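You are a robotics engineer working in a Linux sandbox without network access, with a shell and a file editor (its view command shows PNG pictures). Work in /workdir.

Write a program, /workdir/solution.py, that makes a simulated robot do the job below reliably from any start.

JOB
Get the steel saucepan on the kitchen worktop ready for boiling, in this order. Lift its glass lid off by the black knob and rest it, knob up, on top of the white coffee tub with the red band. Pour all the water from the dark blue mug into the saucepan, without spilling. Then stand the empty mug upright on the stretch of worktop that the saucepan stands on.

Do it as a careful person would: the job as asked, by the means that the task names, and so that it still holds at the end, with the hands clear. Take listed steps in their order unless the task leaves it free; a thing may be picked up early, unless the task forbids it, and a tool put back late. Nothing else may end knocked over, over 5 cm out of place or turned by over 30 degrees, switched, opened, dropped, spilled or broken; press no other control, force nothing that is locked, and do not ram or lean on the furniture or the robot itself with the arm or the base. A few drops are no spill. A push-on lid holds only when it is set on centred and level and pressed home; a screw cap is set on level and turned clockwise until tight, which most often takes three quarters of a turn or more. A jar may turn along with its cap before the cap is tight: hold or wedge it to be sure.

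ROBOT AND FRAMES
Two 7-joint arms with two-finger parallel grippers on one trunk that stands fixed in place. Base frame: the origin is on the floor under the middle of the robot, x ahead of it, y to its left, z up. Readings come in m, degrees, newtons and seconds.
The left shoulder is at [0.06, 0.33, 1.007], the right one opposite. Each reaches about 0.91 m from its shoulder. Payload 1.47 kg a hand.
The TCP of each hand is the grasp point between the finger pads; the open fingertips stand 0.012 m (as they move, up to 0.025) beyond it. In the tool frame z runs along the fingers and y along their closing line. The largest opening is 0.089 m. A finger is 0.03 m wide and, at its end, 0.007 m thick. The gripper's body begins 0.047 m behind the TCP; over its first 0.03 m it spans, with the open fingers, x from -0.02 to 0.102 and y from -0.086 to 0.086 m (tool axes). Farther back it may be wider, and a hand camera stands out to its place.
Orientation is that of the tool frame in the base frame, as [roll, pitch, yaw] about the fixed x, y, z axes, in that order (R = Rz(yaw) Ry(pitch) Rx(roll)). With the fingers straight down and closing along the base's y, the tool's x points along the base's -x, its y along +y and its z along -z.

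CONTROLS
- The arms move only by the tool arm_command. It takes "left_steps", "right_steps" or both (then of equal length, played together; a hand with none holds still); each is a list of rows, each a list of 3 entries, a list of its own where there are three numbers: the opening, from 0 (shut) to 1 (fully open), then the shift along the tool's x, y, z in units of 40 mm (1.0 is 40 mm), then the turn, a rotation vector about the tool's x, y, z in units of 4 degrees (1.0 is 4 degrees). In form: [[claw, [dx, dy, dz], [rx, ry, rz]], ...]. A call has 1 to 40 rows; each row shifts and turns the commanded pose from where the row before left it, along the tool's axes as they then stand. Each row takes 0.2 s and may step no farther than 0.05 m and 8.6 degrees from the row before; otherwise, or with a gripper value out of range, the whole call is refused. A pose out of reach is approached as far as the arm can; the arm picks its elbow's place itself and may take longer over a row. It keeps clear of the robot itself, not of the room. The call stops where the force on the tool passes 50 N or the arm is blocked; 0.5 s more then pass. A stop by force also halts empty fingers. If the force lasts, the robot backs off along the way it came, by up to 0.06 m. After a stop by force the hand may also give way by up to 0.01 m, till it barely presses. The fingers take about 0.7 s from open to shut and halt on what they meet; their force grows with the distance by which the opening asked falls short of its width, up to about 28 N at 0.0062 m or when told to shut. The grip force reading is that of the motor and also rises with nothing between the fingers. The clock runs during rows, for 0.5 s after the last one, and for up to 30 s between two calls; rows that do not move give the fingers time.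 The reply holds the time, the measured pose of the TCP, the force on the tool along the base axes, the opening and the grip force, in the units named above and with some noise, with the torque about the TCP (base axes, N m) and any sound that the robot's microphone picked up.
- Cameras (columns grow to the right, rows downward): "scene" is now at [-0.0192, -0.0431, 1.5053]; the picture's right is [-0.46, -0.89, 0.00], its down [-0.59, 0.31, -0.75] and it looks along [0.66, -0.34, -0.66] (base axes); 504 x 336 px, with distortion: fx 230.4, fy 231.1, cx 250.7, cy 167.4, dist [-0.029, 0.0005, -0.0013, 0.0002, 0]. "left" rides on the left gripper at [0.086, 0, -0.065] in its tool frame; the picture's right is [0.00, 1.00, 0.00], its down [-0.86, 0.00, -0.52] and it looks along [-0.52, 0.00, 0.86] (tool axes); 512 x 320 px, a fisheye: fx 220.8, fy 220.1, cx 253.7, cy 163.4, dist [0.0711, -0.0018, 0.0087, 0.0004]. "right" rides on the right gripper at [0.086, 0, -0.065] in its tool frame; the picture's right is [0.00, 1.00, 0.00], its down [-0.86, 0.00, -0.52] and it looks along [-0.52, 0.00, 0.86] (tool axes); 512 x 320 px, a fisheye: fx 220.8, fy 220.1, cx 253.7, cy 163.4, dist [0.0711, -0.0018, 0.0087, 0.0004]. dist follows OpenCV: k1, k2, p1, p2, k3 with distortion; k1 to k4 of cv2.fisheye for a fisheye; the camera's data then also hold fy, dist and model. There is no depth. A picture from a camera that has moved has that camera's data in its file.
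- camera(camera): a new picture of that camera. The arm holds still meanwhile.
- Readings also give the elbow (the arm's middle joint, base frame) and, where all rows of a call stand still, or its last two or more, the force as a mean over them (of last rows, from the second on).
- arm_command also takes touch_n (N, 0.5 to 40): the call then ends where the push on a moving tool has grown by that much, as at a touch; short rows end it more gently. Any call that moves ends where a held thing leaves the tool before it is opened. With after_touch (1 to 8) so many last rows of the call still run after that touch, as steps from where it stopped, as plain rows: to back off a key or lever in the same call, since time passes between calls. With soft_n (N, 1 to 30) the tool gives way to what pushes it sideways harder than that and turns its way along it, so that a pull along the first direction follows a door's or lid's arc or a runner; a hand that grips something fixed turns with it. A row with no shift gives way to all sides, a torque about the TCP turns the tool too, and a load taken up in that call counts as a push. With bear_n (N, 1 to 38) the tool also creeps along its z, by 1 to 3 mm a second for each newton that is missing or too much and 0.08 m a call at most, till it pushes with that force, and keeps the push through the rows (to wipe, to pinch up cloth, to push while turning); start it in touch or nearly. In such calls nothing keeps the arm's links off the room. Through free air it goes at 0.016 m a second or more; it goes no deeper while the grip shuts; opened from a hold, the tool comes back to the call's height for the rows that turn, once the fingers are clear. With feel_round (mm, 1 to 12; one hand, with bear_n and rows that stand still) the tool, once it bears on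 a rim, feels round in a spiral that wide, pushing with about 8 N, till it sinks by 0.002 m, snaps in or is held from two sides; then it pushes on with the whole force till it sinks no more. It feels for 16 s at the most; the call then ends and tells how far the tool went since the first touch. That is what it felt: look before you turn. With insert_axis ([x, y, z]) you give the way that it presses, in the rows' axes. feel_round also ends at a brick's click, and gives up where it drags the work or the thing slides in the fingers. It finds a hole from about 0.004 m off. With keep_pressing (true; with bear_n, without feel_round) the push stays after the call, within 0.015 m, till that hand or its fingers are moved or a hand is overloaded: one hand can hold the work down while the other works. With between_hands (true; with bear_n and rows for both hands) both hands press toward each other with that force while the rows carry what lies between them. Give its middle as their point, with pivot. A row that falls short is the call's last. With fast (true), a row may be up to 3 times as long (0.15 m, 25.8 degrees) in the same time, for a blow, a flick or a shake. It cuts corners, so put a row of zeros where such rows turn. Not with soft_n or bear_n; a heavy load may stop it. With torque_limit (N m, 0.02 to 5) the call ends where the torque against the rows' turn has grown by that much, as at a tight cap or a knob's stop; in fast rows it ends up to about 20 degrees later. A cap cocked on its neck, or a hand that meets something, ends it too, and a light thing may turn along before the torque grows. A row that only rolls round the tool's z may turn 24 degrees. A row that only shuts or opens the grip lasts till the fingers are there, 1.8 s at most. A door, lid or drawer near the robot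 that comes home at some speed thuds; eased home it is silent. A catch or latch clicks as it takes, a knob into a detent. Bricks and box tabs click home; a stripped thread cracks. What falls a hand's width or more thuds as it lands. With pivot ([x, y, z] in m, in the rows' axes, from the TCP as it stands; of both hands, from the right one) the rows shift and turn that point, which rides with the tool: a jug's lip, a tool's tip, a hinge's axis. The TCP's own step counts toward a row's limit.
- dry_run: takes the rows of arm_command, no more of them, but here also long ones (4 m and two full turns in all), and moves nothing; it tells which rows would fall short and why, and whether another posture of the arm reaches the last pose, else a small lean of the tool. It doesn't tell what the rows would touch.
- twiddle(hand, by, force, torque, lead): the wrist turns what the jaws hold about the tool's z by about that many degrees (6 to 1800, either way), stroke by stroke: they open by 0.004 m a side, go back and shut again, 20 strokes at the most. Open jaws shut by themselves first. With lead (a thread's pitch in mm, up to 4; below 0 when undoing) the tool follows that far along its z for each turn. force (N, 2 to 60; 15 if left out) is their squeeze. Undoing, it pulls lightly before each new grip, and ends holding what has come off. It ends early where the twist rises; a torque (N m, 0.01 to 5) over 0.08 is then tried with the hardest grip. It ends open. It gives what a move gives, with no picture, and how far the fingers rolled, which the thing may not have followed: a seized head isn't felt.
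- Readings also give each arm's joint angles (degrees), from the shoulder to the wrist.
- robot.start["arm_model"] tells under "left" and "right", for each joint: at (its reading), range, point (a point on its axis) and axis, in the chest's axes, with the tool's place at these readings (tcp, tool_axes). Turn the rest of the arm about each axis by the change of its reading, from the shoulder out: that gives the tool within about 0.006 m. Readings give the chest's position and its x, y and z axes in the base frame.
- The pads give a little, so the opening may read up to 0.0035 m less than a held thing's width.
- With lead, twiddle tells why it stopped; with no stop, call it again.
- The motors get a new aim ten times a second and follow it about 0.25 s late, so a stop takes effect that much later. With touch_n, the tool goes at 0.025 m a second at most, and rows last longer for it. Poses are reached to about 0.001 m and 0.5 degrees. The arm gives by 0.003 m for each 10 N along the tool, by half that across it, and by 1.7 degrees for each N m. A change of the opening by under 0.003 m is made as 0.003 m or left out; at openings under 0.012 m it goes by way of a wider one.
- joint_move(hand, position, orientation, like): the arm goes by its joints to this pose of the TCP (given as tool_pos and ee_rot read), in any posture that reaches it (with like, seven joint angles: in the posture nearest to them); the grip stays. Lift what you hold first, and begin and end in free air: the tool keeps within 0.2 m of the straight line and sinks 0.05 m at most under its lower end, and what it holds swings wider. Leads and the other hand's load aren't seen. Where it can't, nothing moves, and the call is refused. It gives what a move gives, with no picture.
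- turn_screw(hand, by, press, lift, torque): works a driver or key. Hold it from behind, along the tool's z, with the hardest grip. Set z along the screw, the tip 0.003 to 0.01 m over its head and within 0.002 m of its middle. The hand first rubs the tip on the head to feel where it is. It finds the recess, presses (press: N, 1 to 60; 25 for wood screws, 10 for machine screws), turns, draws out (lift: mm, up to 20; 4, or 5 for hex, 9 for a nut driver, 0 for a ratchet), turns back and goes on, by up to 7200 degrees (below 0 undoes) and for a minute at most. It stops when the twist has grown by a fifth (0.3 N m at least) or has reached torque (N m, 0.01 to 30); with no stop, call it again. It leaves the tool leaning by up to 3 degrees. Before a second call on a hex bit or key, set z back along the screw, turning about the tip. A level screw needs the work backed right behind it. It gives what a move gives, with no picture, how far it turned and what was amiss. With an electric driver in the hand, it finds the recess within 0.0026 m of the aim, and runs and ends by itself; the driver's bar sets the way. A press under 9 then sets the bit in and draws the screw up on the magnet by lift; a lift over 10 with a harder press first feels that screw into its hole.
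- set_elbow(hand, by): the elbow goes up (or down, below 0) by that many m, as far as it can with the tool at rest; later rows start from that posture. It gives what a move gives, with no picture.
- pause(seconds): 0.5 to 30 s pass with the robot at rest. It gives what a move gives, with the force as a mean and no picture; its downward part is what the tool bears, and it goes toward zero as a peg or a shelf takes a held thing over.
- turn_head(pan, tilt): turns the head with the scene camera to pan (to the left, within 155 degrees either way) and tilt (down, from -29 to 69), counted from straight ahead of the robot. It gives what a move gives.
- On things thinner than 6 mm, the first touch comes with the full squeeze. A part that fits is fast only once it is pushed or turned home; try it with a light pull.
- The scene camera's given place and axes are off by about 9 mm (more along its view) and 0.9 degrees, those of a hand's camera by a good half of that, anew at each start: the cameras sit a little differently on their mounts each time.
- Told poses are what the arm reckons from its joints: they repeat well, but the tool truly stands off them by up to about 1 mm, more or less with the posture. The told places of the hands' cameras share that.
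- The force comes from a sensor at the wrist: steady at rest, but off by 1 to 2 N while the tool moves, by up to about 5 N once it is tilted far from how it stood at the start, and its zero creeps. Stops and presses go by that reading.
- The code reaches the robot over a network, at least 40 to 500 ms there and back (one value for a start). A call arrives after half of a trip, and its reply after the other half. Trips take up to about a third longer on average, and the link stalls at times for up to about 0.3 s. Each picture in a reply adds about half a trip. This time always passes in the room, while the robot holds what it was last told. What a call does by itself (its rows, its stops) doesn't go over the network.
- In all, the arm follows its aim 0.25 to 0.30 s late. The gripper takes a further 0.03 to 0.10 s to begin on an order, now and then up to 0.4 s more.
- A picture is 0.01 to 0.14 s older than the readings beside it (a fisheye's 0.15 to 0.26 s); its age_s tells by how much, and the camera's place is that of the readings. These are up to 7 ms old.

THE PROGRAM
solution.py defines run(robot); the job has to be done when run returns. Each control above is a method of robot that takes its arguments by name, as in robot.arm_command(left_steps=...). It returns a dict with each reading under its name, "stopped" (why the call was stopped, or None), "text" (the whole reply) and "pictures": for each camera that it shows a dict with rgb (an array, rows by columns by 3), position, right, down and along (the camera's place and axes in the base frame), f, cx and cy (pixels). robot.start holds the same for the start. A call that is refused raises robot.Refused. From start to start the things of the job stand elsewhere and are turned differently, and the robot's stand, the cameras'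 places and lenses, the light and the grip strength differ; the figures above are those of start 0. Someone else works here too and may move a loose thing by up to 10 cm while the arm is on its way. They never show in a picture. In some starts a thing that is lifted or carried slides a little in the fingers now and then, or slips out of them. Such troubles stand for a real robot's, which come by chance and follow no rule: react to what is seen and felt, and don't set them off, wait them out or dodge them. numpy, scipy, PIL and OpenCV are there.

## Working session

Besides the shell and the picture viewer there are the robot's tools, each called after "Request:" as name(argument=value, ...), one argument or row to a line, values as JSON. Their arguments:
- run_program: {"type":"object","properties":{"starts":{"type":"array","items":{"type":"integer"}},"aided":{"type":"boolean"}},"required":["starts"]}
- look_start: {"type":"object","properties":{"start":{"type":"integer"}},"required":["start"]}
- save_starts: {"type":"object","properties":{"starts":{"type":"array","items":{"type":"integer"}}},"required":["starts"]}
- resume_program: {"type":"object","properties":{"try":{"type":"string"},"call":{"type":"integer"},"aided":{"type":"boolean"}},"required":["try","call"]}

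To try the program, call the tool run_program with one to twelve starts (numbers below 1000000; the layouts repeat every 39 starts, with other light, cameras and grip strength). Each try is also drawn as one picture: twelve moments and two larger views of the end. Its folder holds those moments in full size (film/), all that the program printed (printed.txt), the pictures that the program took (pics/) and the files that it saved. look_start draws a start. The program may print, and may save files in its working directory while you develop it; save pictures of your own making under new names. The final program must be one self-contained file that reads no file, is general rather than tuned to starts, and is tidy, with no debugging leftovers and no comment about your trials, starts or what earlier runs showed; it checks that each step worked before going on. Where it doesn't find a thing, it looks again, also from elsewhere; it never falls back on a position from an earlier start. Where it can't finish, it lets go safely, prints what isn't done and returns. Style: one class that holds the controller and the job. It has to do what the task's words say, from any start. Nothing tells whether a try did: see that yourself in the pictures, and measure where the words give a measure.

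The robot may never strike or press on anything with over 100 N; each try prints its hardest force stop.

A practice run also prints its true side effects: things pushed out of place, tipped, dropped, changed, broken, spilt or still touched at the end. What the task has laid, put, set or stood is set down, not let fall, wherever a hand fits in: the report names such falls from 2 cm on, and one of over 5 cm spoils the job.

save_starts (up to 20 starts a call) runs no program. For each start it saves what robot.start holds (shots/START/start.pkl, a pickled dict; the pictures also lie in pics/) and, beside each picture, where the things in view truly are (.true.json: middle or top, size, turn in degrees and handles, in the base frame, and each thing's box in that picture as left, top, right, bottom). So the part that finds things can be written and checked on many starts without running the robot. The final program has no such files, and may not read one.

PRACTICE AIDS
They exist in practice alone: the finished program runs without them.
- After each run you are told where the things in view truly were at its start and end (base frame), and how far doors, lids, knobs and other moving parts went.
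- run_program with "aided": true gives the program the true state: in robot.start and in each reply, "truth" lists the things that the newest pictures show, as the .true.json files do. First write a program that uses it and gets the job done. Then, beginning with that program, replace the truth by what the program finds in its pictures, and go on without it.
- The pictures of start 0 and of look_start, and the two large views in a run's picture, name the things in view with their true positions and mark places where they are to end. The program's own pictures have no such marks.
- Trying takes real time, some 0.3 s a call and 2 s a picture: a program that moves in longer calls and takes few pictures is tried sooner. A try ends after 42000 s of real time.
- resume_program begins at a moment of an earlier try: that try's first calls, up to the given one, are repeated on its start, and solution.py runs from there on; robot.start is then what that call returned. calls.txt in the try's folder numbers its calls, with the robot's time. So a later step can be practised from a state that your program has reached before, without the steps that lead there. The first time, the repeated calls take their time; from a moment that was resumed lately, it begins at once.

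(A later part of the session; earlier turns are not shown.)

```bash
cd /workdir && ls && ls dev && wc -l src/* && cat src/a_head.py && cat src/e_job.py
```

```text
__pycache__
dev
pics
runs
shots
solution.py
src
start0
build.sh
dbg_head.py
dbg_tail.py
e1.py
e2.py
e3.py
e4.py
ed.py
exp_handle.py
exp_hook.py
exp_probe.py
f1.py
f2.py
f3.py
fault_tail.py
final_v1.py
final_v2.py
g1.py
g2.py
g3.py
h1.py
h2.py
h3.py
h4.py
jm.py
k.py
k1.py
k2.py
k3.py
ld.py
lg.sh
lib.py
log.py
m0.png
m1.png
m1.py
m2.png
m2.py
m3.png
mont.py
ov.py
p1.py
p2.py
p3.py
pd.py
pe.py
pe2.py
pe3.py
pf.py
pg.py
pk.py
pk2.py
pk3.py
pk4.py
pk5.py
pv.py
refcal.pkl
s.py
sheet.py
show.py
src_v1
src_v2
strip.py
sum.py
t.py
tab.py
v.png
v2.png
vis.py
x.py
  149 src/a_head.py
  197 src/b_vision.py
  160 src/c_find.py
  192 src/d_plan.py
  532 src/e_job.py
 1230 total
"""Gets the saucepan ready for boiling: lid onto the tub, water into the pan, mug back down.

The right arm does the work and looks through its own camera. All things are round, so each is
found by matching circles of its size to the pictures, and is looked at again before it is touched.
Lengths are in m and angles in degrees. A pose is a pair of a position and a rotation matrix.
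"""
import contextlib
import itertools

import cv2
import numpy as np
from scipy.ndimage import map_coordinates, maximum_filter, minimum_filter, uniform_filter1d
from scipy.optimize import least_squares
from scipy.spatial import KDTree
from scipy.spatial.transform import Rotation

# Sizes of the things.
WORKTOP_Z = 0.91
PAN_RIM_Z, PAN_R, PAN_INNER_R = WORKTOP_Z + 0.083, 0.0755, 0.068
PAN_EDGES = [(0.005, 0.076), (0.007, 0.070), (0.079, 0.064)]  # depth under its top, and radius
TUB_TOP_Z, TUB_R, TUB_FOOT_R = WORKTOP_Z + 0.191, 0.078, 0.066
BAND_LOW_Z, BAND_HIGH_Z, BAND_R = WORKTOP_Z + 0.133, WORKTOP_Z + 0.178, 0.073
KNOB_R, LID_R, LID_GLASS_R = 0.0175, 0.0765, 0.0673
KNOB_OVER_RING, KNOB_OVER_FOOT = 0.0335, 0.0445
MUG_HEIGHT, MUG_R, MUG_INNER_R, MUG_FOOT_R, MUG_HANDLE_REACH = 0.098, 0.040, 0.0371, 0.035, 0.077
MUG_RIM_Z = WORKTOP_Z + MUG_HEIGHT
MUG_SLIDE = 0.066  # as far as the mug can slide down through the fingers and still be held

# Each thing as upright cones round its point (the middle of its top or knob): z from, z to, radius from, radius to.
SHAPES = {"pan": [(WORKTOP_Z - PAN_RIM_Z, 0, PAN_R - 0.004, PAN_R)],
          "tub": [(WORKTOP_Z - TUB_TOP_Z, 0, TUB_FOOT_R, TUB_R - 0.002), (-0.01, 0, TUB_R, TUB_R)],
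          "lid": [(-KNOB_OVER_FOOT, -0.02, LID_R, LID_R), (-0.02, 0.006, KNOB_R, KNOB_R)],
          "mug": [(-MUG_HEIGHT, 0, MUG_FOOT_R, MUG_R)]}

# The right arm: its shoulder, the way from the TCP back and aside to the wrist, and the arm's stretched length.
SHOULDER = np.array([0.06, -0.33, 1.007])
WRIST_BACK, WRIST_ASIDE, ARM_LENGTH = 0.247, 0.076, 0.649
FULL_OPENING = 0.0888
UP = np.array([0.0, 0.0, 1.0])
AZIMUTHS = np.arange(-180, 180, 2.0)


# ---------------------------------------------------------------- geometry

def unit(vectors):
    return vectors / (np.linalg.norm(vectors, axis=-1, keepdims=True) + 1e-12)


def heading(azimuth):
    """The level unit vector, or vectors, at this azimuth."""
    angle = np.radians(azimuth)
    return np.stack([np.cos(angle), np.sin(angle), 0 * angle], axis=-1)


def azimuth_of(vector):
    return np.degrees(np.arctan2(vector[1], vector[0]))


def wrap(angle):
    return (angle + 180) % 360 - 180


def spin(axis, angle):
    return Rotation.from_rotvec(unit(axis) * np.radians(angle)).as_matrix()


def tipping(old, new):
    """The shortest rotation that takes one direction to another."""
    return spin(np.cross(old, new), angle_between(old, new))


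def angle_between(a, b):
    return np.degrees(np.arccos(np.clip(unit(a) @ unit(b), -1, 1)))


def aim(azimuth, pitch):
    """Tool axes with the fingers toward azimuth, pitched down, and the camera on top."""
    side = heading(azimuth - 90)
    along = spin(side, -pitch) @ heading(azimuth)
    return np.column_stack([np.cross(side, along), side, along])


def at_height(point, z):
    return np.array([point[0], point[1], z])


def level_distance(a, b):
    return np.hypot(a[..., 0] - b[..., 0], a[..., 1] - b[..., 1])


def spokes(count):
    return heading(np.arange(count) * 360 / count)


def grid(middle, reach, step, heights):
    """Points within reach of middle along x and y, as an array of x by y by height by 3."""
    offsets = np.arange(-reach, reach + step / 2, step)
    return np.stack(np.meshgrid(middle[0] + offsets, middle[1] + offsets, heights, indexing="ij"), axis=-1)


def shifted(pose, shift):
    return pose[0] + shift, pose[1]


def placed(points, pose):
    """Points given in the axes of pose, in the base frame."""
    return pose[0] + points @ pose[1].T


def between(start, goal, step, turn, eased=False):
    """Poses on the straight way to goal, at most step and turn apart; eased ones start and end slowly."""
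    swing = Rotation.from_matrix(start[1].T @ goal[1]).as_rotvec()
    length = max(np.linalg.norm(goal[0] - start[0]) / step, np.degrees(np.linalg.norm(swing)) / turn)
    parts = np.linspace(0, 1, int(length * (1.5 if eased else 1)) + 2)[1:]
    if eased:
        parts = parts ** 2 * (3 - 2 * parts)
    return [(start[0] + part * (goal[0] - start[0]), start[1] @ Rotation.from_rotvec(part * swing).as_matrix())
            for part in parts]


def box_skin(x, y, z, step):
    """Points on the faces of a box, given its span along each axis."""
    lines = [np.linspace(a, b, int(abs(b - a) / step) + 2) for a, b in (x, y, z)]
    points = np.stack(np.meshgrid(*lines, indexing="ij"), axis=-1)
    on_skin = np.ones(points.shape[:3], bool)
    on_skin[1:-1, 1:-1, 1:-1] = False
    return points[on_skin]


def finger_boxes(opening):
    """Pads, finger roots and knuckles as boxes in tool axes. The tips advance as the hand shuts."""
    half = opening / 2
    lead = np.interp(opening, [0, 0.035, 0.08, FULL_OPENING], [0.013, 0.0115, 0.004, 0])
    return [box for s in (-1, 1) for box in (
        ((-0.015, 0.015), (s * half, s * (half + 0.0095)), (-0.026 + lead, 0.012 + lead)),
        ((-0.016, 0.016), (s * half, s * (half + 0.020)), (-0.040, -0.020 + lead)),
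        ((-0.018, 0.018), (s * half, s * (half + 0.042)), (-0.080, -0.036 + lead)))]


def hand_points(opening, step=0.012):
    """The skin of the gripper, its camera and the wrist, in tool axes."""
    boxes = finger_boxes(opening) + [((-0.022, 0.022), (-0.05, 0.05), (-0.070, -0.047)),
                                     ((-0.038, 0.038), (-0.05, 0.05), (-0.150, -0.070)),
                                     ((-0.054, 0.054), (-0.02, 0.02), (-0.150, -0.079)),
                                     ((-0.042, 0.042), (-0.042, 0.042), (-0.290, -0.150)),
                                     ((0.068, 0.104), (-0.02, 0.02), (-0.090, -0.052))]
    return np.vstack([box_skin(*box, step) for box in boxes])


# ---------------------------------------------------------------- the job

FINDERS = {"pan": find_pan, "tub": find_tub, "mug": find_mug}
LOOKOUTS = [(np.array(place), aim(azimuth, pitch)) for place, azimuth, pitch in (
    ((0.36, -0.25, 1.18), 0, 45), ((0.40, -0.36, 1.20), 15, 28), ((0.43, -0.22, 1.20), 0, 25),
    ((0.44, -0.06, 1.20), -25, 30), ((0.44, -0.02, 1.25), 0, 35), ((0.44, -0.17, 1.27), -15, 40),
    ((0.37, -0.43, 1.22), 5, 35))]
WORK_AREA = np.array([0.64, -0.23]), 0.36
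LOOKOUT_POSTURE = [0, -50, 5, 140, 0, 40, 0]
HOME = np.array([0.51, -0.06, 1.24]), aim(-10, 60)
HOME_POSTURE = np.array([-2, -3, 39, 83, -19, 78, 48])
LEFT_PARKING = np.array([0.32, 0.33, 1.27])
OVER_PAN_Z = side_grasp((MUG_RIM_Z + MUG_LIFT) * UP, 0)[0][2]
KNOB_OPENING = 0.75
ATTEMPTS = 12
UNDONE = {"lid": "the lid is not on the tub", "water": "the water is not poured", "mug": "the mug is not stood down"}


class SaucepanJob:
    """Controls the robot and does the job. A step that fails raises RuntimeError and is tried afresh."""

    def __init__(self, robot):
        self.robot = robot
        self.readings = dict(robot.start)
        self.grip = 1.0
        self.mount = None        # how the hand's camera really sits
        self.scene = {}          # where the things last were seen
        self.sightings = []      # views, each with where the mug then stood
        self.lid_axis = UP
        self.handle = None       # azimuth of the mug's handle
        self.held = None         # "lid" or "mug"
        self.hold = None         # its point and axis, in tool axes
        self.first_hold = None   # the same as it was taken
        self.held_handle = None  # the points of the held mug's handle, in tool axes
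        self.held_width = None
        self.rest = None         # where its point, and with what tool axes, it can be put down
        self.full_weight = -np.inf
        self.just_failed = False
        self.done = dict.fromkeys(UNDONE, False)

    # ---- moving

    def pose(self, hand="right"):
        return (np.array(self.readings[hand + "_tool_pos"]),
                Rotation.from_euler("xyz", self.readings[hand + "_ee_rot"], degrees=True).as_matrix())

    def rows(self, poses, hand="right"):
        rows = []
        for (place, axes), (next_place, next_axes) in zip([self.pose(hand)] + poses, poses):
            turn = Rotation.from_matrix(axes.T @ next_axes).as_rotvec(degrees=True)
            rows.append([self.grip if hand == "right" else 1.0,
                         (axes.T @ (next_place - place) / 0.04).tolist(), (turn / 4).tolist()])
        return rows

    def follow(self, poses, touch=None, hand="right"):
        """Plays the poses, one a row, and lets the arm settle. With touch (N), tells whether it met something."""
        poses = poses + [poses[-1]] * 2
        options = {} if touch is None else {"touch_n": touch}
        for first in range(0, len(poses), 40):
            reply = self.robot.arm_command(**{hand + "_steps": self.rows(poses[first:first + 40], hand)}, **options)
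            self.readings.update(reply)
            if DEBUG: self.log(reply)
            if self.slipped() or "left the tool" in (reply["stopped"] or ""):
                raise RuntimeError(f"the {self.held} slipped out of the fingers")
            if reply["stopped"] and touch is not None:
                return True
            if reply["stopped"]:
                raise RuntimeError("the arm was stopped: " + reply["stopped"])
        place, axes = self.pose(hand)
        if np.linalg.norm(place - poses[-1][0]) > 0.008 or np.trace(axes.T @ poses[-1][1]) < 2.995:
            raise RuntimeError("the arm fell short of a pose")
        return False

    def move(self, *goals, gently=False):
        """Goes straight from goal to goal; a held thing is carried slowly."""
        step, turn = (0.008, 2) if gently else {None: (0.04, 7), "lid": (0.02, 4), "mug": (0.016, 4)}[self.held]
        poses = [self.pose()]
        for goal in goals:
            poses += between(poses[-1], goal, step, turn, eased=bool(self.held))
        self.follow(poses[1:])

    def feel(self, goal, force):
        """Goes slowly toward goal and tells whether something was touched on the way."""
        return self.follow(between(self.pose(), goal, 0.005, 2), touch=force)

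    def body(self):
        """The points of the hand and of what it holds, in tool axes."""
        points = [hand_points(self.width())]
        if self.held:
            point, axis = self.hold
            points.append(placed(thing_points(self.held, np.zeros(3)), (point, tipping(UP, axis))))
        if self.held == "mug":
            points.append(self.held_handle)
        return np.vstack(points)

    def travel(self, goal, lowest=0.0):
        """Goes to goal, rising first as far as it takes to pass over the things, and at least to lowest."""
        start, body = self.pose(), self.body()

        def room(poses):
            return clearance(self.scene, np.vstack([placed(body, pose) for pose in poses]), [self.held])

        wanted = min(0.02, room([start, goal]) - 0.002)
        lowest = max(lowest, min(start[0][2], goal[0][2]))
        for z in [lowest, *np.arange(lowest + 0.015, 1.24, 0.015)]:
            up, over = (shifted(pose, max(0, z - pose[0][2]) * UP) for pose in (start, goal))
            if room(between(up, over, 0.015, 4)) >= wanted:
                self.move(up, over, goal)
                return
        raise RuntimeError("there is no clear way for the hand")

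    def repose(self, pose, posture):
        """Goes by the joints to pose, in the posture nearest to the given one."""
        orientation = Rotation.from_matrix(pose[1]).as_euler("xyz", degrees=True)
        self.readings.update(self.robot.joint_move(hand="right", position=pose[0].tolist(),
                                                   orientation=orientation.tolist(), like=posture))
        if DEBUG: self.log(self.readings)

    def go_home(self):
        """Goes to free air and there unwinds the arm in small hops, so that its elbow does not wander."""
        self.travel(HOME)
        angles = np.array(self.readings["right_joint angles"])
        hops = int(abs(HOME_POSTURE - angles).max() / 30)
        for posture in np.linspace(angles, HOME_POSTURE, hops + 1)[1:]:
            with contextlib.suppress(self.robot.Refused):
                self.repose(HOME, posture.tolist())

    def width(self):
        return self.readings["right_gripper_width"]

    def slipped(self):
        return self.held is not None and self.width() < self.held_width - 0.012

    def set_grip(self, grip):
        self.grip = grip
        self.readings.update(self.robot.arm_command(right_steps=[[grip, [0, 0, 0], [0, 0, 0]]] * 3))

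    def weigh(self):
        """The load on the tool (N), with the sensor's offset in it."""
        self.readings.update(self.robot.pause(seconds=0.6))
        return -self.readings["right_ft_force"][2]

    # ---- looking

    def picture(self):
        return self.robot.camera(camera="right")["pictures"]["right"]

    def look(self):
        return make_view(self.picture(), self.mount, self.pose(), self.width())

    def find_all(self, views):
        """Notes whichever of the things these views show."""
        lid = find_lid(views, *WORK_AREA, [PAN_RIM_Z + KNOB_OVER_RING + 0.001])
        for name, point in (("lid", lid and lid[0]), ("pan", lid and at_height(lid[0], PAN_RIM_Z)),
                            ("tub", find_tub(views, *WORK_AREA)), ("mug", find_mug(views, *WORK_AREA))):
            if point is not None:
                self.scene[name] = point
        if "mug" in self.scene:
            self.sightings += [(view, self.scene["mug"]) for view in views]

    def survey(self):
        """Parks the left arm, learns how the right hand's camera sits, and finds the things."""
        left = self.pose("left")
        self.follow(between(left, (LEFT_PARKING, left[1]), 0.04, 7), hand="left")
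        self.repose(LOOKOUTS[0], LOOKOUT_POSTURE)
        shots = []
        for lookout in LOOKOUTS:
            self.move(lookout)
            shots.append((self.picture(), self.pose()))
            if len(shots) >= 4:
                self.mount = find_mount([picture for picture, _ in shots], self.pose())
< truncated lines 406-465 >
...Error(f"the hand met something on its way to the {name}")
            self.check_between_fingers(name)
            self.set_grip(0.0)
            if not widths[0] < self.width() < widths[1]:
                raise RuntimeError(f"the fingers missed the {name}")
        except RuntimeError:
            self.set_grip(opening)
            self.move(backed_off(self.pose(), standoff))
            raise
        place, axes = self.pose()
        self.rest = self.scene[name], axes
        self.held, self.held_width = name, self.width()
        self.hold = axes.T @ (self.scene[name] - place), axes.T @ (self.lid_axis if name == "lid" else UP)
        self.first_hold = self.hold
        if name == "mug":
            self.held_handle = (handle_points(self.scene["mug"], self.handle) - place) @ axes

    def check_between_fingers(self, name):
        """Makes sure by a last look that the thing has stayed where the hand now is."""
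        found = self.fit_held(name, self.look(), self.scene[name], self.lid_axis if name == "lid" else UP)
        if found is None or np.linalg.norm(found[0] - self.scene[name]) > 0.008:
            raise RuntimeError(f"the {name} is not between the fingers")

    def fit_held(self, name, view, point, axis):
        if name == "lid":
            return fit_lid([view], point, np.array([0.005, 0.005, 0.002]))
        return fit_held_mug(view, point, axis, self.pose()[1][:, 1])

    def measure_hold(self):
        """Sees how the held thing now lies in the fingers, since it may slide; gives the view."""
        view, (place, axes) = self.look(), self.pose()
        found = self.fit_held(self.held, view, place + axes @ self.hold[0], axes @ self.hold[1])
        if found is None:
            raise RuntimeError(f"the {self.held} is not to be made out in the hand")
        self.hold = axes.T @ (found[0] - place), axes.T @ found[1]
        if DEBUG: print("hold", self.hold[0] * 1000, angle_between(found[1], UP))
        return view

    def holding_at(self, point, axes):
        """The tool pose, turned about like axes, in which the held thing is upright with its point there."""
        axes = tipping(axes @ self.hold[1], UP) @ axes
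        return point - axes @ self.hold[0], axes

    def put_down(self, goal, opening, standoff, force=3):
        """Lowers the held thing from just above goal until what is under it takes its weight, and lets go.

        The open hand returns to where it took the thing, which may have slid onto a finger, before it draws back.
        """
        hanging = self.weigh()
        if not self.feel(shifted(goal, -0.012 * UP), force):
            raise RuntimeError(f"the {self.held} did not come to rest where it should")
        for _ in range(8):
            if self.weigh() < hanging - 1:
                break
            self.move(shifted(self.pose(), -0.001 * UP))
        if DEBUG: print("settled", _, hanging, -self.readings["right_ft_force"][2])
        point = at_height(placed(self.hold[0], self.pose()), placed(self.hold[0], goal)[2])
        self.scene[self.held], self.hold, self.held = point, self.first_hold, None
        self.set_grip(opening)
        free = self.holding_at(point, self.pose()[1])
        self.move(free, backed_off(free, standoff), gently=True)

    def put_back(self):
        """Stands the held thing on its resting place, lowering it by feel since it may have slid."""
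        self.move(shifted(self.pose(), 0.02 * UP), gently=True)
        with contextlib.suppress(RuntimeError):
            self.measure_hold()
        goal = self.holding_at(*self.rest)
        self.travel(shifted(goal, np.clip(self.pose()[0][2] - goal[0][2], 0.02, MUG_SLIDE) * UP))
        self.put_down(goal, 1.0, SIDE_STANDOFF)

    def recover(self):
        """After a failed step: puts down what is still held, and opens the hand once it is empty."""
        for _ in range(3):
            if self.held and not self.slipped():
                try:
                    self.put_back()
                except RuntimeError as trouble:
                    print("While putting back:", trouble)
        if self.slipped():
            self.held = None
            self.move(shifted(self.pose(), np.clip(1.16 - self.pose()[0][2], 0, 0.1) * UP))
        if not self.held:
            self.set_grip(1.0)

    def insist(self, step):
        """Repeats a step until it tells that it is done."""
        for _ in range(ATTEMPTS):
            try:
                finished, self.just_failed = step(), False
                if finished:
                    return
            except (RuntimeError, self.robot.Refused) as trouble:
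                print("Trying again:", trouble)
                self.just_failed = True
                self.recover()
                if self.held:
                    raise
        raise RuntimeError("too many attempts")

    # ---- the lid

    def lid_step(self):
        """Tells whether the lid lies level and centred on the tub; if it does not, carries it there."""
        self.done["lid"] = False
        if self.just_failed:
            heights = np.arange(WORKTOP_Z + 0.03, TUB_TOP_Z + 0.07, 0.007)
            self.scene["lid"], self.lid_axis = self.seek("lid", lambda *search: find_lid(*search, heights))
            self.renew("tub", self.look())
        elif level_distance(self.scene["lid"], self.scene["tub"]) < TUB_R:
            self.look_at_tub()
        off = self.scene["lid"] - self.scene["tub"] - KNOB_OVER_FOOT * UP
        if DEBUG: print("lid off", off, self.lid_axis)
        self.done["lid"] = np.hypot(*off[:2]) < 0.018 and abs(off[2]) < 0.01 and angle_between(self.lid_axis, UP) < 10
        if not self.done["lid"]:
            self.carry_lid()
        return self.done["lid"]

    def carry_lid(self):
        """Takes the lid by its knob, looks where the tub now is, and lowers the lid onto it by feel."""
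        on_tub = self.scene["tub"] + KNOB_OVER_FOOT * UP
        for azimuth, pitch in ((-10, 32), (0, 32), (5, 24), (10, 16), (-30, 32), (-45, 45), (20, 45), (0, 60)):
            def grasp():
                return knob_grasp(self.scene["lid"], self.lid_axis, azimuth, pitch)

            if (in_reach(shifted(knob_grasp(on_tub, UP, azimuth, pitch), 0.025 * UP))
                    and hand_room(self.scene, grasp(), KNOB_STANDOFF, 0.05, ["lid"]) > 0.005):
                break
        else:
            raise RuntimeError("the lid or the tub is out of reach")
        self.take("lid", grasp, KNOB_STANDOFF, KNOB_OPENING, (0.028, 0.042), 0.13)
        self.move(shifted(self.pose(), HOVER * UP), gently=True)
        self.measure_hold()
        axes = aim(azimuth, pitch)
        gap = level_distance(self.scene["lid"], on_tub)
        if gap > TUB_R:
            # The nearer the tub, the lower the lid has to be for the red band to show over it.
            z = np.interp(gap, (0.16, 0.26), (PAN_RIM_Z + KNOB_OVER_RING + HOVER, on_tub[2] + 0.025))
            self.travel(self.holding_at(at_height(self.scene["lid"], z), axes))
            self.see("tub", self.look())
            on_tub = self.scene["tub"] + KNOB_OVER_FOOT * UP
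        self.travel(self.holding_at(on_tub + 0.025 * UP, axes))
        self.measure_hold()
        self.move(self.holding_at(on_tub + 0.018 * UP, axes), gently=True)
        self.put_down(self.holding_at(on_tub, axes), KNOB_OPENING, KNOB_STANDOFF, 4)

    def look_at_tub(self):
        """Sees from the front where the tub and the lid on it are."""
        self.grip = 1.0
        self.travel((self.scene["tub"] + 0.09 * UP - 0.18 * heading(-15), aim(-15, 25)))
        view = self.look()
        self.see("tub", view)
        self.scene["lid"] = at_height(self.scene["lid"], TUB_TOP_Z + KNOB_OVER_FOOT)
        self.see("lid", view)

    # ---- the mug

    def look_down_on(self, name, azimuth):
        place = at_height(self.scene[name], 1.18) - 0.035 * heading(azimuth)
        poses = [(place, aim(azimuth, pitch)) for pitch in (55, 45, 35, 25)]
        self.travel(next((pose for pose in poses if in_reach(pose)), poses[-1]))
        return self.look()

    def study_mug(self):
        """Finds the mug, its handle, the worktop's edge and the clutter round it from straight above."""
        for azimuth in (-15, -15, 10, -40):
            view = self.look_down_on("mug", azimuth)
            if self.renew("mug", view) > 0.03:
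                continue
            mug = self.scene["mug"]
            self.handle = find_handle(view, mug)
            edge = self.scene.get("edge") or find_front_edge(view, mug, [self.scene["pan"], self.scene["tub"]])
            if self.handle is not None and edge is not None:
                self.scene["edge"] = edge
                self.sightings.append((view, mug))
                clutter = find_clutter(self.sightings, mug)
                self.scene["clutter"] = KDTree(clutter[depth_inside(self.scene, clutter) > 0])
                return
        raise RuntimeError("the mug's handle or the worktop's edge is not to be seen")

    def turn_mug(self):
        """Takes the mug from above and turns it, just off the worktop, so that a finger can pass through its handle."""
        mug = self.scene["mug"]
        plan = plan_turn(self.scene, mug, self.handle, 45) or plan_turn(self.scene, mug, self.handle, 55)
        if plan is None:
            raise RuntimeError("there is no room to take the mug")
        spot, (first, last) = plan
        if DEBUG: print("turn", plan)
        self.take("mug", lambda: top_grasp(self.scene["mug"], first), TOP_STANDOFF, 1.0, (0.068, 0.084), 0.008)
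        lifted = shifted(self.pose(), 0.008 * UP)
        place, axes = shifted(lifted, (spot - mug) * [1, 1, 0])
        self.move(lifted, (place, axes), gently=True)
        self.move((place, spin(UP, last - first) @ axes))
        self.put_down(shifted(self.pose(), -0.008 * UP), 1.0, TOP_STANDOFF)

    def mug_step(self):
        """Turns the mug if it has to, else pours from it and stands it down; tells when all that is done."""
        self.go_home()
        self.renew("pan", self.look_down_on("pan", -15))
        self.study_mug()
        mug = self.scene["mug"]
        if self.done["water"] and depth_inside(self.scene, mug) > MUG_FOOT_R:
            self.done["mug"] = level_distance(mug, self.scene["pan"]) < 0.26
        if self.done["mug"]:
            return True
        merits = side_merits(self.scene, mug, self.handle, side_rooms(self.scene, mug), 9)
        if not np.isfinite(merits.max()):
            self.turn_mug()
            return False
        azimuth = SIDE_AZIMUTHS[np.argmax(merits)]
        if DEBUG: print("side", azimuth, wrap(self.handle - azimuth))
        self.take("mug", lambda: side_grasp(self.scene["mug"], azimuth), SIDE_STANDOFF, 1.0, (0.068, 0.084), 0.008)
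        self.move(shifted(self.pose(), HOVER * UP), gently=True)
        self.measure_hold()
        self.hover_by_pan()
        if not self.done["water"]:
            poses = self.plan_pour()
            self.full_weight = max(self.full_weight, self.weigh())
            self.pour(self.aim_pour(poses))
            self.hover_by_pan(OVER_PAN_Z)
            lighter = self.full_weight - self.weigh()
            if DEBUG: print("lighter", lighter, self.full_weight)
            if lighter < 0.15:
                raise RuntimeError("the mug has not grown lighter")
            self.done["water"] = True
        goal = self.holding_at(*self.rest)
        self.move(shifted(goal, 0.012 * UP), gently=True)
        self.put_down(goal, 1.0, SIDE_STANDOFF)
        return False

    def hover_by_pan(self, lowest=0.0):
        """Brings the mug over a free place by the pan, just clear of the worktop."""
        stand = plan_stand(self.scene, self.rest[0])
        if stand is None:
            raise RuntimeError("there is no free place for the mug")
        spot, axes = stand[0], aim(stand[1], SIDE_PITCH)
        self.travel(self.holding_at(spot + HOVER * UP, axes), lowest)
        self.rest = spot, axes
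        self.measure_hold()

    def plan_pour(self):
        """Pouring poses that the arm can follow and that keep clear of the other things."""
        rim, axis = self.hold
        if rim @ axis < 0.03 or rim[2] - (rim @ axis) * axis[2] > 0.015:
            raise RuntimeError("the mug has slid too far in the fingers to pour from it")
        pan, body = self.scene["pan"], self.body()
        for offset in (-12, 0, -25, 12):
            poses = pouring_poses(pan, azimuth_of(pan - SHOULDER) + offset, self.hold, body)
            swept = np.vstack([placed(body, pose) for pose in poses[::9] + [peeking_pose(pan, poses)]])
            if (clearance(self.scene, swept, ["mug", "pan"]) > 0.01
                    and not self.robot.dry_run(right_steps=self.rows(poses[::9])).get("right hand would fall short")):
                return poses
        raise RuntimeError("there is no room to pour")

    def aim_pour(self, poses):
        """Tips the mug a little, looks past it at whether the pan is still there, and renews the pouring poses."""
        for _ in range(3):
            self.travel(peeking_pose(self.scene["pan"], poses), OVER_PAN_Z)
            view = self.measure_hold()
            place, axes = self.pose()
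            view["light"] = behind_mug(view, "light", place + axes @ self.hold[0], axes @ self.hold[1])
            moved = self.see("pan", view)
            poses = self.plan_pour()
            if moved < 0.015:
                return poses
        raise RuntimeError("the pan does not stay in its place")

    def pour(self, poses):
        """Empties the held mug into the pan in one even turn, brisk enough that no water runs down its side."""
        self.move(poses[PEEK_TILT])
        try:
            self.follow(poses[PEEK_TILT + 3::3])
            self.robot.pause(seconds=2)
            self.measure_hold()
            if angle_between(self.pose()[1] @ self.hold[1], UP) < 100:
                raise RuntimeError("the mug has not tipped far enough")
        finally:
            if not self.slipped():
                reached = np.argmax([np.trace(self.pose()[1].T @ axes) for _, axes in poses])
                self.follow([shifted(pose, 0.005 * UP) for pose in poses[reached::-5]])

    # ---- the whole

    def log(self, reply):
        r = self.readings
        print("%.0f" % r["time_s"], r["right_tool_pos"], "F", r["right_ft_force"], "w", r["right_gripper_width"],
              [int(a) for a in r["right_joint angles"]], "E", np.round(r["right_elbow"], 2), (reply.get("stopped") or "")[:60], file=LOG)

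    def run(self):
        try:
            self.survey()
            for step in (self.lid_step, self.mug_step, self.lid_step):
                self.insist(step)
            self.travel(HOME)
        except (RuntimeError, self.robot.Refused) as trouble:
            print("Giving up:", trouble)
        undone = [UNDONE[name] for name, done in self.done.items() if not done]
        print("Not done: " + "; ".join(undone) if undone else "Done.")


def run(robot):
    SaucepanJob(robot).run()
```

```bash
cd /workdir && cat src/d_plan.py && cat dev/k3.py && cat dev/build.sh
```

```text
# ---------------------------------------------------------------- planning

OPEN_HAND = hand_points(FULL_OPENING)
SIDE_AZIMUTHS = np.arange(-50, -14, 5.0)
TOP_AZIMUTHS = np.arange(-80, 61, 5.0)
SIDE_PITCH = 4      # just enough for the hand to clear the worktop
HOOK_AZIMUTH = -87  # of the handle, counted from the hand's, when the right finger passes through it
SIDE_STANDOFF, TOP_STANDOFF, KNOB_STANDOFF = 0.08, 0.07, 0.06
HOVER, MUG_LIFT = 0.03, 0.125
PEEK_TILT, POUR_TILT = 21, 114


def handle_points(mug, handle):
    points = box_skin((MUG_R, MUG_HANDLE_REACH), (-0.006, 0.006), (-0.083, -0.013), 0.012)
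    return placed(points, (mug, spin(UP, handle)))


def thing_points(name, point):
    return np.vstack([point + np.interp(z, cone[:2], cone[2:]) * spokes(32) + z * UP
                      for cone in SHAPES[name] for z in np.linspace(*cone[:2], int((cone[1] - cone[0]) / 0.012) + 2)])


def clearance(scene, points, but=()):
    """How near the points come to the things and the clutter of the scene, leaving out those named in but."""
    least = 0.05
    for name in set(SHAPES) & set(scene) - set(but):
        out, z = level_distance(points, scene[name]), points[:, 2] - scene[name][2]
        for low, high, low_radius, high_radius in SHAPES[name]:
            gaps = np.maximum(out - np.interp(z, (low, high), (low_radius, high_radius)), np.maximum(z - high, low - z))
            least = min(least, gaps.min())
    if "clutter" in scene:
        least = min(least, scene["clutter"].query(points, distance_upper_bound=0.06)[0].min() - 0.008)
    return least


def in_reach(pose):
    wrist = pose[0] - WRIST_BACK * pose[1][:, 2] - SHOULDER
    along = wrist @ pose[1][:, 2]
    return np.hypot(along, np.sqrt(wrist @ wrist - along ** 2) - WRIST_ASIDE) < ARM_LENGTH - 0.012


def backed_off(pose, distance):
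    """The pose drawn back along the fingers; a nearly level hand keeps its height."""
    along = pose[1][:, 2]
    return shifted(pose, -distance * (along if along[2] < -0.25 else unit(along * [1, 1, 0])))


def knob_grasp(knob, axis, azimuth, pitch):
    axes = tipping(UP, axis) @ aim(azimuth, pitch)
    return knob + axes @ (0.003, 0, -0.014), axes


def side_grasp(mug, azimuth):
    """A level grasp round the mug, at the height of its handle, so that a sliding mug hangs on a finger."""
    return mug - 0.044 * UP - 0.001 * heading(azimuth), aim(azimuth, SIDE_PITCH)


def top_grasp(mug, azimuth):
    return mug - 0.018 * UP, aim(azimuth, 50)


def hand_room(scene, grasp, standoff, lift, but):
    """The open hand's clearance as it comes to a grasp and rises from it; below zero if that is out of reach."""
    poses = [backed_off(grasp, standoff), backed_off(grasp, standoff / 2), grasp, shifted(grasp, lift * UP)]
    if not all(in_reach(pose) for pose in poses):
        return -1.0
    return clearance(scene, np.vstack([placed(OPEN_HAND, pose) for pose in poses]), but)


def side_rooms(scene, mug):
    return np.array([hand_room(scene, side_grasp(mug, azimuth), SIDE_STANDOFF, MUG_LIFT, ["mug"])
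                     for azimuth in SIDE_AZIMUTHS])


def side_merits(scene, mug, handle, rooms, leeway):
    """How well the mug can be taken for pouring from each side azimuth, with a finger through its handle."""
    off = wrap(handle - SIDE_AZIMUTHS - HOOK_AZIMUTH)
    lifted = clearance(scene, np.vstack([handle_points(mug + z * UP, handle) for z in (0.05, MUG_LIFT)]), ["mug"])
    merits = (50 * np.minimum(rooms, 0.02) + 25 * min(lifted, 0.015)
              - 0.3 * (off / 9) ** 2 - abs(SIDE_AZIMUTHS + 25) / 120)
    return np.where((rooms > 0.005) & (lifted > 0.002) & (abs(off) <= leeway), merits, -np.inf)


def top_holds(handle, leeway):
    """From which top azimuths the handle points within leeway of ahead or back, clear of the fingers."""
    return abs(wrap(2 * (handle - TOP_AZIMUTHS))) <= 2 * leeway


def depth_inside(scene, points):
    """How far points are behind the worktop's front edge."""
    return (points - scene["edge"][0]) @ scene["edge"][1]


def turning_strokes(scene, mug, handle, spot, leeway):
    """The first of the fewest turning strokes at spot after which the mug can be taken from the side.

    Returns the merit of that plan, and the hand's azimuths at the stroke's start and end.
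    """
    def hand_free(place):
        return np.array([hand_room(scene, top_grasp(place, azimuth), TOP_STANDOFF, 0.01, ["mug"]) > 0.006
                         for azimuth in TOP_AZIMUTHS])

    handles = handle + 5 * np.arange(72)
    way = np.linspace(mug, spot, 4)
    tight = min(0.005, clearance(scene, handle_points(mug, handle), ["mug"]) - 0.001)
    if clearance(scene, np.vstack([handle_points(place, handle) for place in way]), ["mug"]) < tight:
        return -np.inf, None
    handle_free = [clearance(scene, handle_points(spot, h), ["mug"]) > tight for h in handles]
    free = hand_free(spot)
    starts = np.all([hand_free(place) for place in way], axis=0) & top_holds(handle, leeway)
    reached = {0: (0.0, None)}
    for _ in range(3):
        for state, (cost, first) in list(reached.items()):
            begins = np.flatnonzero(free & top_holds(handles[state], leeway) if first else starts)
            for begin, sense in itertools.product(begins, (-1, 1)):
                end = begin
                while 0 <= end < len(free) and free[end] and handle_free[(state + end - begin) % 72]:
                    stroke, after = (TOP_AZIMUTHS[begin], TOP_AZIMUTHS[end]), (state + end - begin) % 72
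                    effort = cost + 0.5 + abs(stroke[1] - stroke[0]) / 1000 + max(abs(a + 10) for a in stroke) / 200
                    if after not in reached or not reached[after][1] or effort < reached[after][0]:
                        reached[after] = effort, first or stroke
                    end += sense
    rooms = side_rooms(scene, spot)
    return max(((side_merits(scene, spot, handles[state], rooms, 3).max() - cost, first)
                for state, (cost, first) in reached.items() if first), default=(-np.inf, None))


def plan_turn(scene, mug, handle, leeway):
    """Where to turn the mug, at its place or a roomier one close by, and the stroke; None if there is no way."""
    spots = grid(mug, 0.09, 0.01, [mug[2]]).reshape(-1, 3)
    gaps = [level_distance(spots, scene["pan"]) - PAN_R, level_distance(spots, scene["tub"]) - TUB_R,
            scene["clutter"].query(spots - 0.02 * UP)[0]]
    room = np.where(depth_inside(scene, spots) > 0.04, np.min(gaps, axis=0), 0)
    choices = [mug] + [spots[np.argmax(room - price * level_distance(spots, mug))] for price in (0.6, 0.3, 0)]
    best = -np.inf, None
    for spot in np.unique(np.round(choices, 5), axis=0):
        merit, stroke = turning_strokes(scene, mug, handle, spot, leeway)
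        merit -= 4 * level_distance(spot, mug)
        if merit > best[0]:
            best = merit, (spot, stroke)
    return best[1]


def plan_stand(scene, near):
    """A free place by the pan to stand the mug, well behind the edge, and the side azimuth to do it from."""
    spots = grid(near, 0.16, 0.01, [MUG_RIM_Z]).reshape(-1, 3)
    to_pan, to_tub = level_distance(spots, scene["pan"]), level_distance(spots, scene["tub"])
    merits = 12 * np.minimum(depth_inside(scene, spots), 0.075) - 4 * to_pan - level_distance(spots, near)
    fit = (depth_inside(scene, spots) > 0.045) & (to_pan > 0.16) & (to_tub > 0.135)
    best = -np.inf, None
    for i in [i for i in np.argsort(-merits) if fit[i]][:150]:
        if merits[i] + 1 < best[0]:
            break
        for azimuth in SIDE_AZIMUTHS[::2]:
            mug = np.vstack([thing_points("mug", spots[i]), handle_points(spots[i], azimuth + HOOK_AZIMUTH)])
            room = clearance(scene, np.vstack([mug, mug + MUG_LIFT * UP]), ["mug"])
            if merits[i] + 50 * room > best[0]:
                grasp = side_grasp(spots[i], azimuth)
                room = min(room, 0.02, hand_room(scene, grasp, SIDE_STANDOFF, MUG_LIFT, ["mug"]))
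                merit = merits[i] + 50 * room - abs(azimuth + 20) / 400
                if room > 0.006 and merit > best[0]:
                    best = merit, (spots[i], azimuth)
    return best[1]


def pouring_poses(pan, azimuth, hold, load):
    """Tool poses for each whole degree of tilt, with the lip near the pan's middle and as low as is safe.

    hold is the mug's rim and axis in tool axes, load the points of the hand and the mug in tool axes.
    The mug tips to the left about the hand's azimuth, the way in which the wrist has room to roll.
    """
    axes = aim(azimuth, SIDE_PITCH)
    axes = tipping(axes @ hold[1], UP) @ axes
    left = heading(azimuth + 90)
    lip = hold[0] + MUG_R * axes.T @ left
    poses = []
    for tilt in range(POUR_TILT + 1):
        tipped = spin(heading(azimuth), -tilt) @ axes
        pose = pan - 0.015 * left - tipped @ lip, tipped
        points = placed(load, pose)
        over_opening = np.clip(PAN_INNER_R - 0.01 - level_distance(points, pan), 0, 0.02)
        poses.append(shifted(pose, np.max(PAN_RIM_Z + 0.012 - over_opening - points[:, 2]) * UP))
    return poses


def peeking_pose(pan, poses):
    """A pose near the start of the pour, back and aside, from which the pan shows past the mug."""
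    pose = poses[PEEK_TILT]
    aside, ahead = unit(np.array([pose[0] - pan, pose[1][:, 2]]) * [1, 1, 0])
    return shifted(pose, 0.025 * UP + 0.04 * aside - 0.045 * ahead)


exec(open('/workdir/dev/t.py').read())
sys.path.insert(0,'/workdir/dev')
import lib
st=pickle.load(open('/workdir/shots/16/start.pkl','rb')); K=lib.Kin(st,'right')
rng=np.random.default_rng(0)
def info(q):
    p,R,P,A=K.fk(q); S,E,W=P[1],P[3],P[5]
    n=(W-S)/np.linalg.norm(W-S); up=np.array([0,0,1.])-n*n[2]; up/=np.linalg.norm(up); right=np.cross(n,up)
    e=E-S; return E,np.degrees(np.arctan2(e@right,e@up))
def solve(pose,sw,q0):
    def f(q):
        p,R,P,A=K.fk(q); return np.r_[p-pose[0],.3*Rotation.from_matrix(R.T@pose[1]).as_rotvec(),.003*wrap(info(q)[1]-sw)]
    r=least_squares(f,np.radians(q0)); return np.degrees(r.x),r.cost<1e-8
if __name__=='__main__':
  mug=np.array([.5525,-.214,MUG_RIM_Z])
  for nm,pose in(('high',shifted(backed_off(side_grasp(mug,-20),.08),.22*UP)),('standoff',backed_off(side_grasp(mug,-20),.08)),('grasp',side_grasp(mug,-20)),('standoff-30',backed_off(side_grasp(mug,-30),.08)),('grasp-30',side_grasp(mug,-30))):
    print(nm,pose[0])
    for br,q0 in(('A',[10,5,25,145,-120,60,145]),('B',[10,-20,25,160,60,-60,-35])):
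        q=q0
        for sw in(0,-15,-30,-45,-60,-80):
            q,ok=solve(pose,sw,q); print('  ',br,sw,ok,np.round(q).astype(int),info(np.radians(q))[0].round(2))
        q=q0
        for sw in(15,30):
            q,ok=solve(pose,sw,q); print('  ',br,sw,ok,np.round(q).astype(int),info(np.radians(q))[0].round(2))
#!/bin/bash
# build.sh dev|final
cd /workdir/src
if [ "$1" = final ]; then cat a_head.py b_vision.py c_find.py d_plan.py e_job.py | python ../dev/strip.py > ../solution.py
else cat a_head.py ../dev/dbg_head.py b_vision.py c_find.py d_plan.py e_job.py ../dev/dbg_tail.py > ../solution.py; fi
python -m py_compile ../solution.py && wc -l ../solution.py
```

```bash
cd /workdir && sed -n 160,262p src/e_job.py; ls runs | tail; cat dev/jm.py dev/sum.py
```

```text
    def survey(self):
        """Parks the left arm, learns how the right hand's camera sits, and finds the things."""
        left = self.pose("left")
        self.follow(between(left, (LEFT_PARKING, left[1]), 0.04, 7), hand="left")
        self.repose(LOOKOUTS[0], LOOKOUT_POSTURE)
        shots = []
        for lookout in LOOKOUTS:
            self.move(lookout)
            shots.append((self.picture(), self.pose()))
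            if len(shots) >= 4:
                self.mount = find_mount([picture for picture, _ in shots], self.pose())
            if self.mount is not None:
                self.find_all([make_view(picture, self.mount, pose, FULL_OPENING) for picture, pose in shots[-4:]])
            if set(SHAPES) <= set(self.scene):
                return
        raise RuntimeError("not seen: " + ", ".join(sorted(set(SHAPES) - set(self.scene))))

    def seek(self, name, find):
        """Looks from one lookout after another until find makes the thing out in the newest views."""
        self.go_home()
        views = []
        for lookout in LOOKOUTS:
            self.travel(lookout)
            views.append(self.look())
            found = find(views[-3:], *WORK_AREA) if len(views) >= 3 else None
            if found is not None:
                return found
        raise RuntimeError(f"the {name} is not to be seen")

    def see(self, name, view):
        """Finds a thing in one view, near where it last was, and notes its place; tells how far it has moved."""
        old = self.scene[name]
        if name == "lid":
            point, axis = find_lid([view], old, 0.12, [old[2]]) or (None, None)
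        else:
            point = FINDERS[name]([view], old, 0.13)
        if point is None:
            raise RuntimeError(f"the {name} is not where it was")
        if name == "lid":
            self.lid_axis = axis if angle_between(axis, UP) > 4 else UP
            if level_distance(old, self.scene["pan"]) < 0.01:
                self.scene["pan"] = at_height(point, PAN_RIM_Z)
        self.scene[name] = point
        if DEBUG: print("see", name, point)
        return np.linalg.norm(point - old)

    def renew(self, name, view):
        """Like see, but looks round for a thing that this view does not show."""
        try:
            return self.see(name, view)
        except RuntimeError:
            self.scene[name] = self.seek(name, FINDERS[name])
            return np.inf

    # ---- taking and putting down

    def take(self, name, grasp, standoff, opening, widths, stray):
        """Grips a thing. grasp() is the pose for its newest place; it may be found stray away from the plan."""
        planned = self.scene[name]
        self.grip = opening
        for _ in range(3):
            self.travel(backed_off(grasp(), standoff))
            moved = self.see(name, self.look())
            if np.linalg.norm(self.scene[name] - planned) > stray:
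                raise RuntimeError(f"the {name} has been moved")
            if moved < 0.012:
                break
        self.move(backed_off(grasp(), standoff - 0.015))
        try:
            if self.feel(grasp(), 4):
                raise RuntimeError(f"the hand met something on its way to the {name}")
            self.check_between_fingers(name)
            self.set_grip(0.0)
            if not widths[0] < self.width() < widths[1]:
                raise RuntimeError(f"the fingers missed the {name}")
        except RuntimeError:
            self.set_grip(opening)
            self.move(backed_off(self.pose(), standoff))
            raise
        place, axes = self.pose()
        self.rest = self.scene[name], axes
        self.held, self.held_width = name, self.width()
        self.hold = axes.T @ (self.scene[name] - place), axes.T @ (self.lid_axis if name == "lid" else UP)
        self.first_hold = self.hold
        if name == "mug":
            self.held_handle = (handle_points(self.scene["mug"], self.handle) - place) @ axes

    def check_between_fingers(self, name):
        """Makes sure by a last look that the thing has stayed where the hand now is."""
        found = self.fit_held(name, self.look(), self.scene[name], self.lid_axis if name == "lid" else UP)
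        if found is None or np.linalg.norm(found[0] - self.scene[name]) > 0.008:
            raise RuntimeError(f"the {name} is not between the fingers")

    def fit_held(self, name, view, point, axis):
        if name == "lid":
            return fit_lid([view], point, np.array([0.005, 0.005, 0.002]))
        return fit_held_mug(view, point, axis, self.pose()[1][:, 1])

    def measure_hold(self):
        """Sees how the held thing now lies in the fingers, since it may slide; gives the view."""
        view, (place, axes) = self.look(), self.pose()
        found = self.fit_held(self.held, view, place + axes @ self.hold[0], axes @ self.hold[1])
040_start215
040_start216
040_start217
040_start218
040_start219
040_start220
040_start221
040_start222
040_start223
041_start219
import sys,glob,re,numpy as np
for d in sorted(glob.glob('/workdir/runs/'+sys.argv[1]+'*')):
    Q=[];
    for l in open(d+'/log.txt'):
        m=re.match(r'(\d+) \[.*w [\d.]+ (\[.*?\])',l)
        if m: Q.append(eval(m[2]))
    Q=np.array(Q)[3:]
    print(d.split('/')[-1],'min',Q.min(0),'max',Q.max(0))
import sys,glob,re
for pat in sys.argv[1:]:
  for d in sorted(glob.glob('/workdir/runs/'+pat+'*')):
    try: L=open(d+'/log.txt').read()
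    except: continue
    f=lambda r:[float(x) for x in re.findall(r,L)]
    lid=[max(eval(x)) for x in re.findall(r'  lid \[.*?\] (\[.*?\])',L)]
    pan=[re.findall(r'\), ([\d.]+)\)',x)[:2] for x in re.findall(r'  pan .*',L)]
    hm=f(r'held mug \[.*?\] ([\d.]+)'); tub=f(r'tub \[.*?\] \[.*?\] ([\d.]+)'); tubs=f(r'tub \[.*?\] \[([\d.]+)')
    holds=[round(float(x)) for x in re.findall(r'hold \[ *(-?[\d.]+)',L)]
    ez=min(f(r'E \[ *\S+ +\S+ +([\d.]+)'))
    print(d.split('/')[-1],'lid %.2f'%min(lid),'tub %.2f/%.2f'%(min(tubs),min(tub)),'hm %.2f'%min(hm or [0]),'pan',' '.join('/'.join(p) for p in pan[:3]),'lighter',[round(x,1) for x in f(r'lighter (\S+)')],holds,'Ez',ez,re.findall(r'side (.*)',L),re.findall(r'turn .*\), \((.*)\)\)',L))
```

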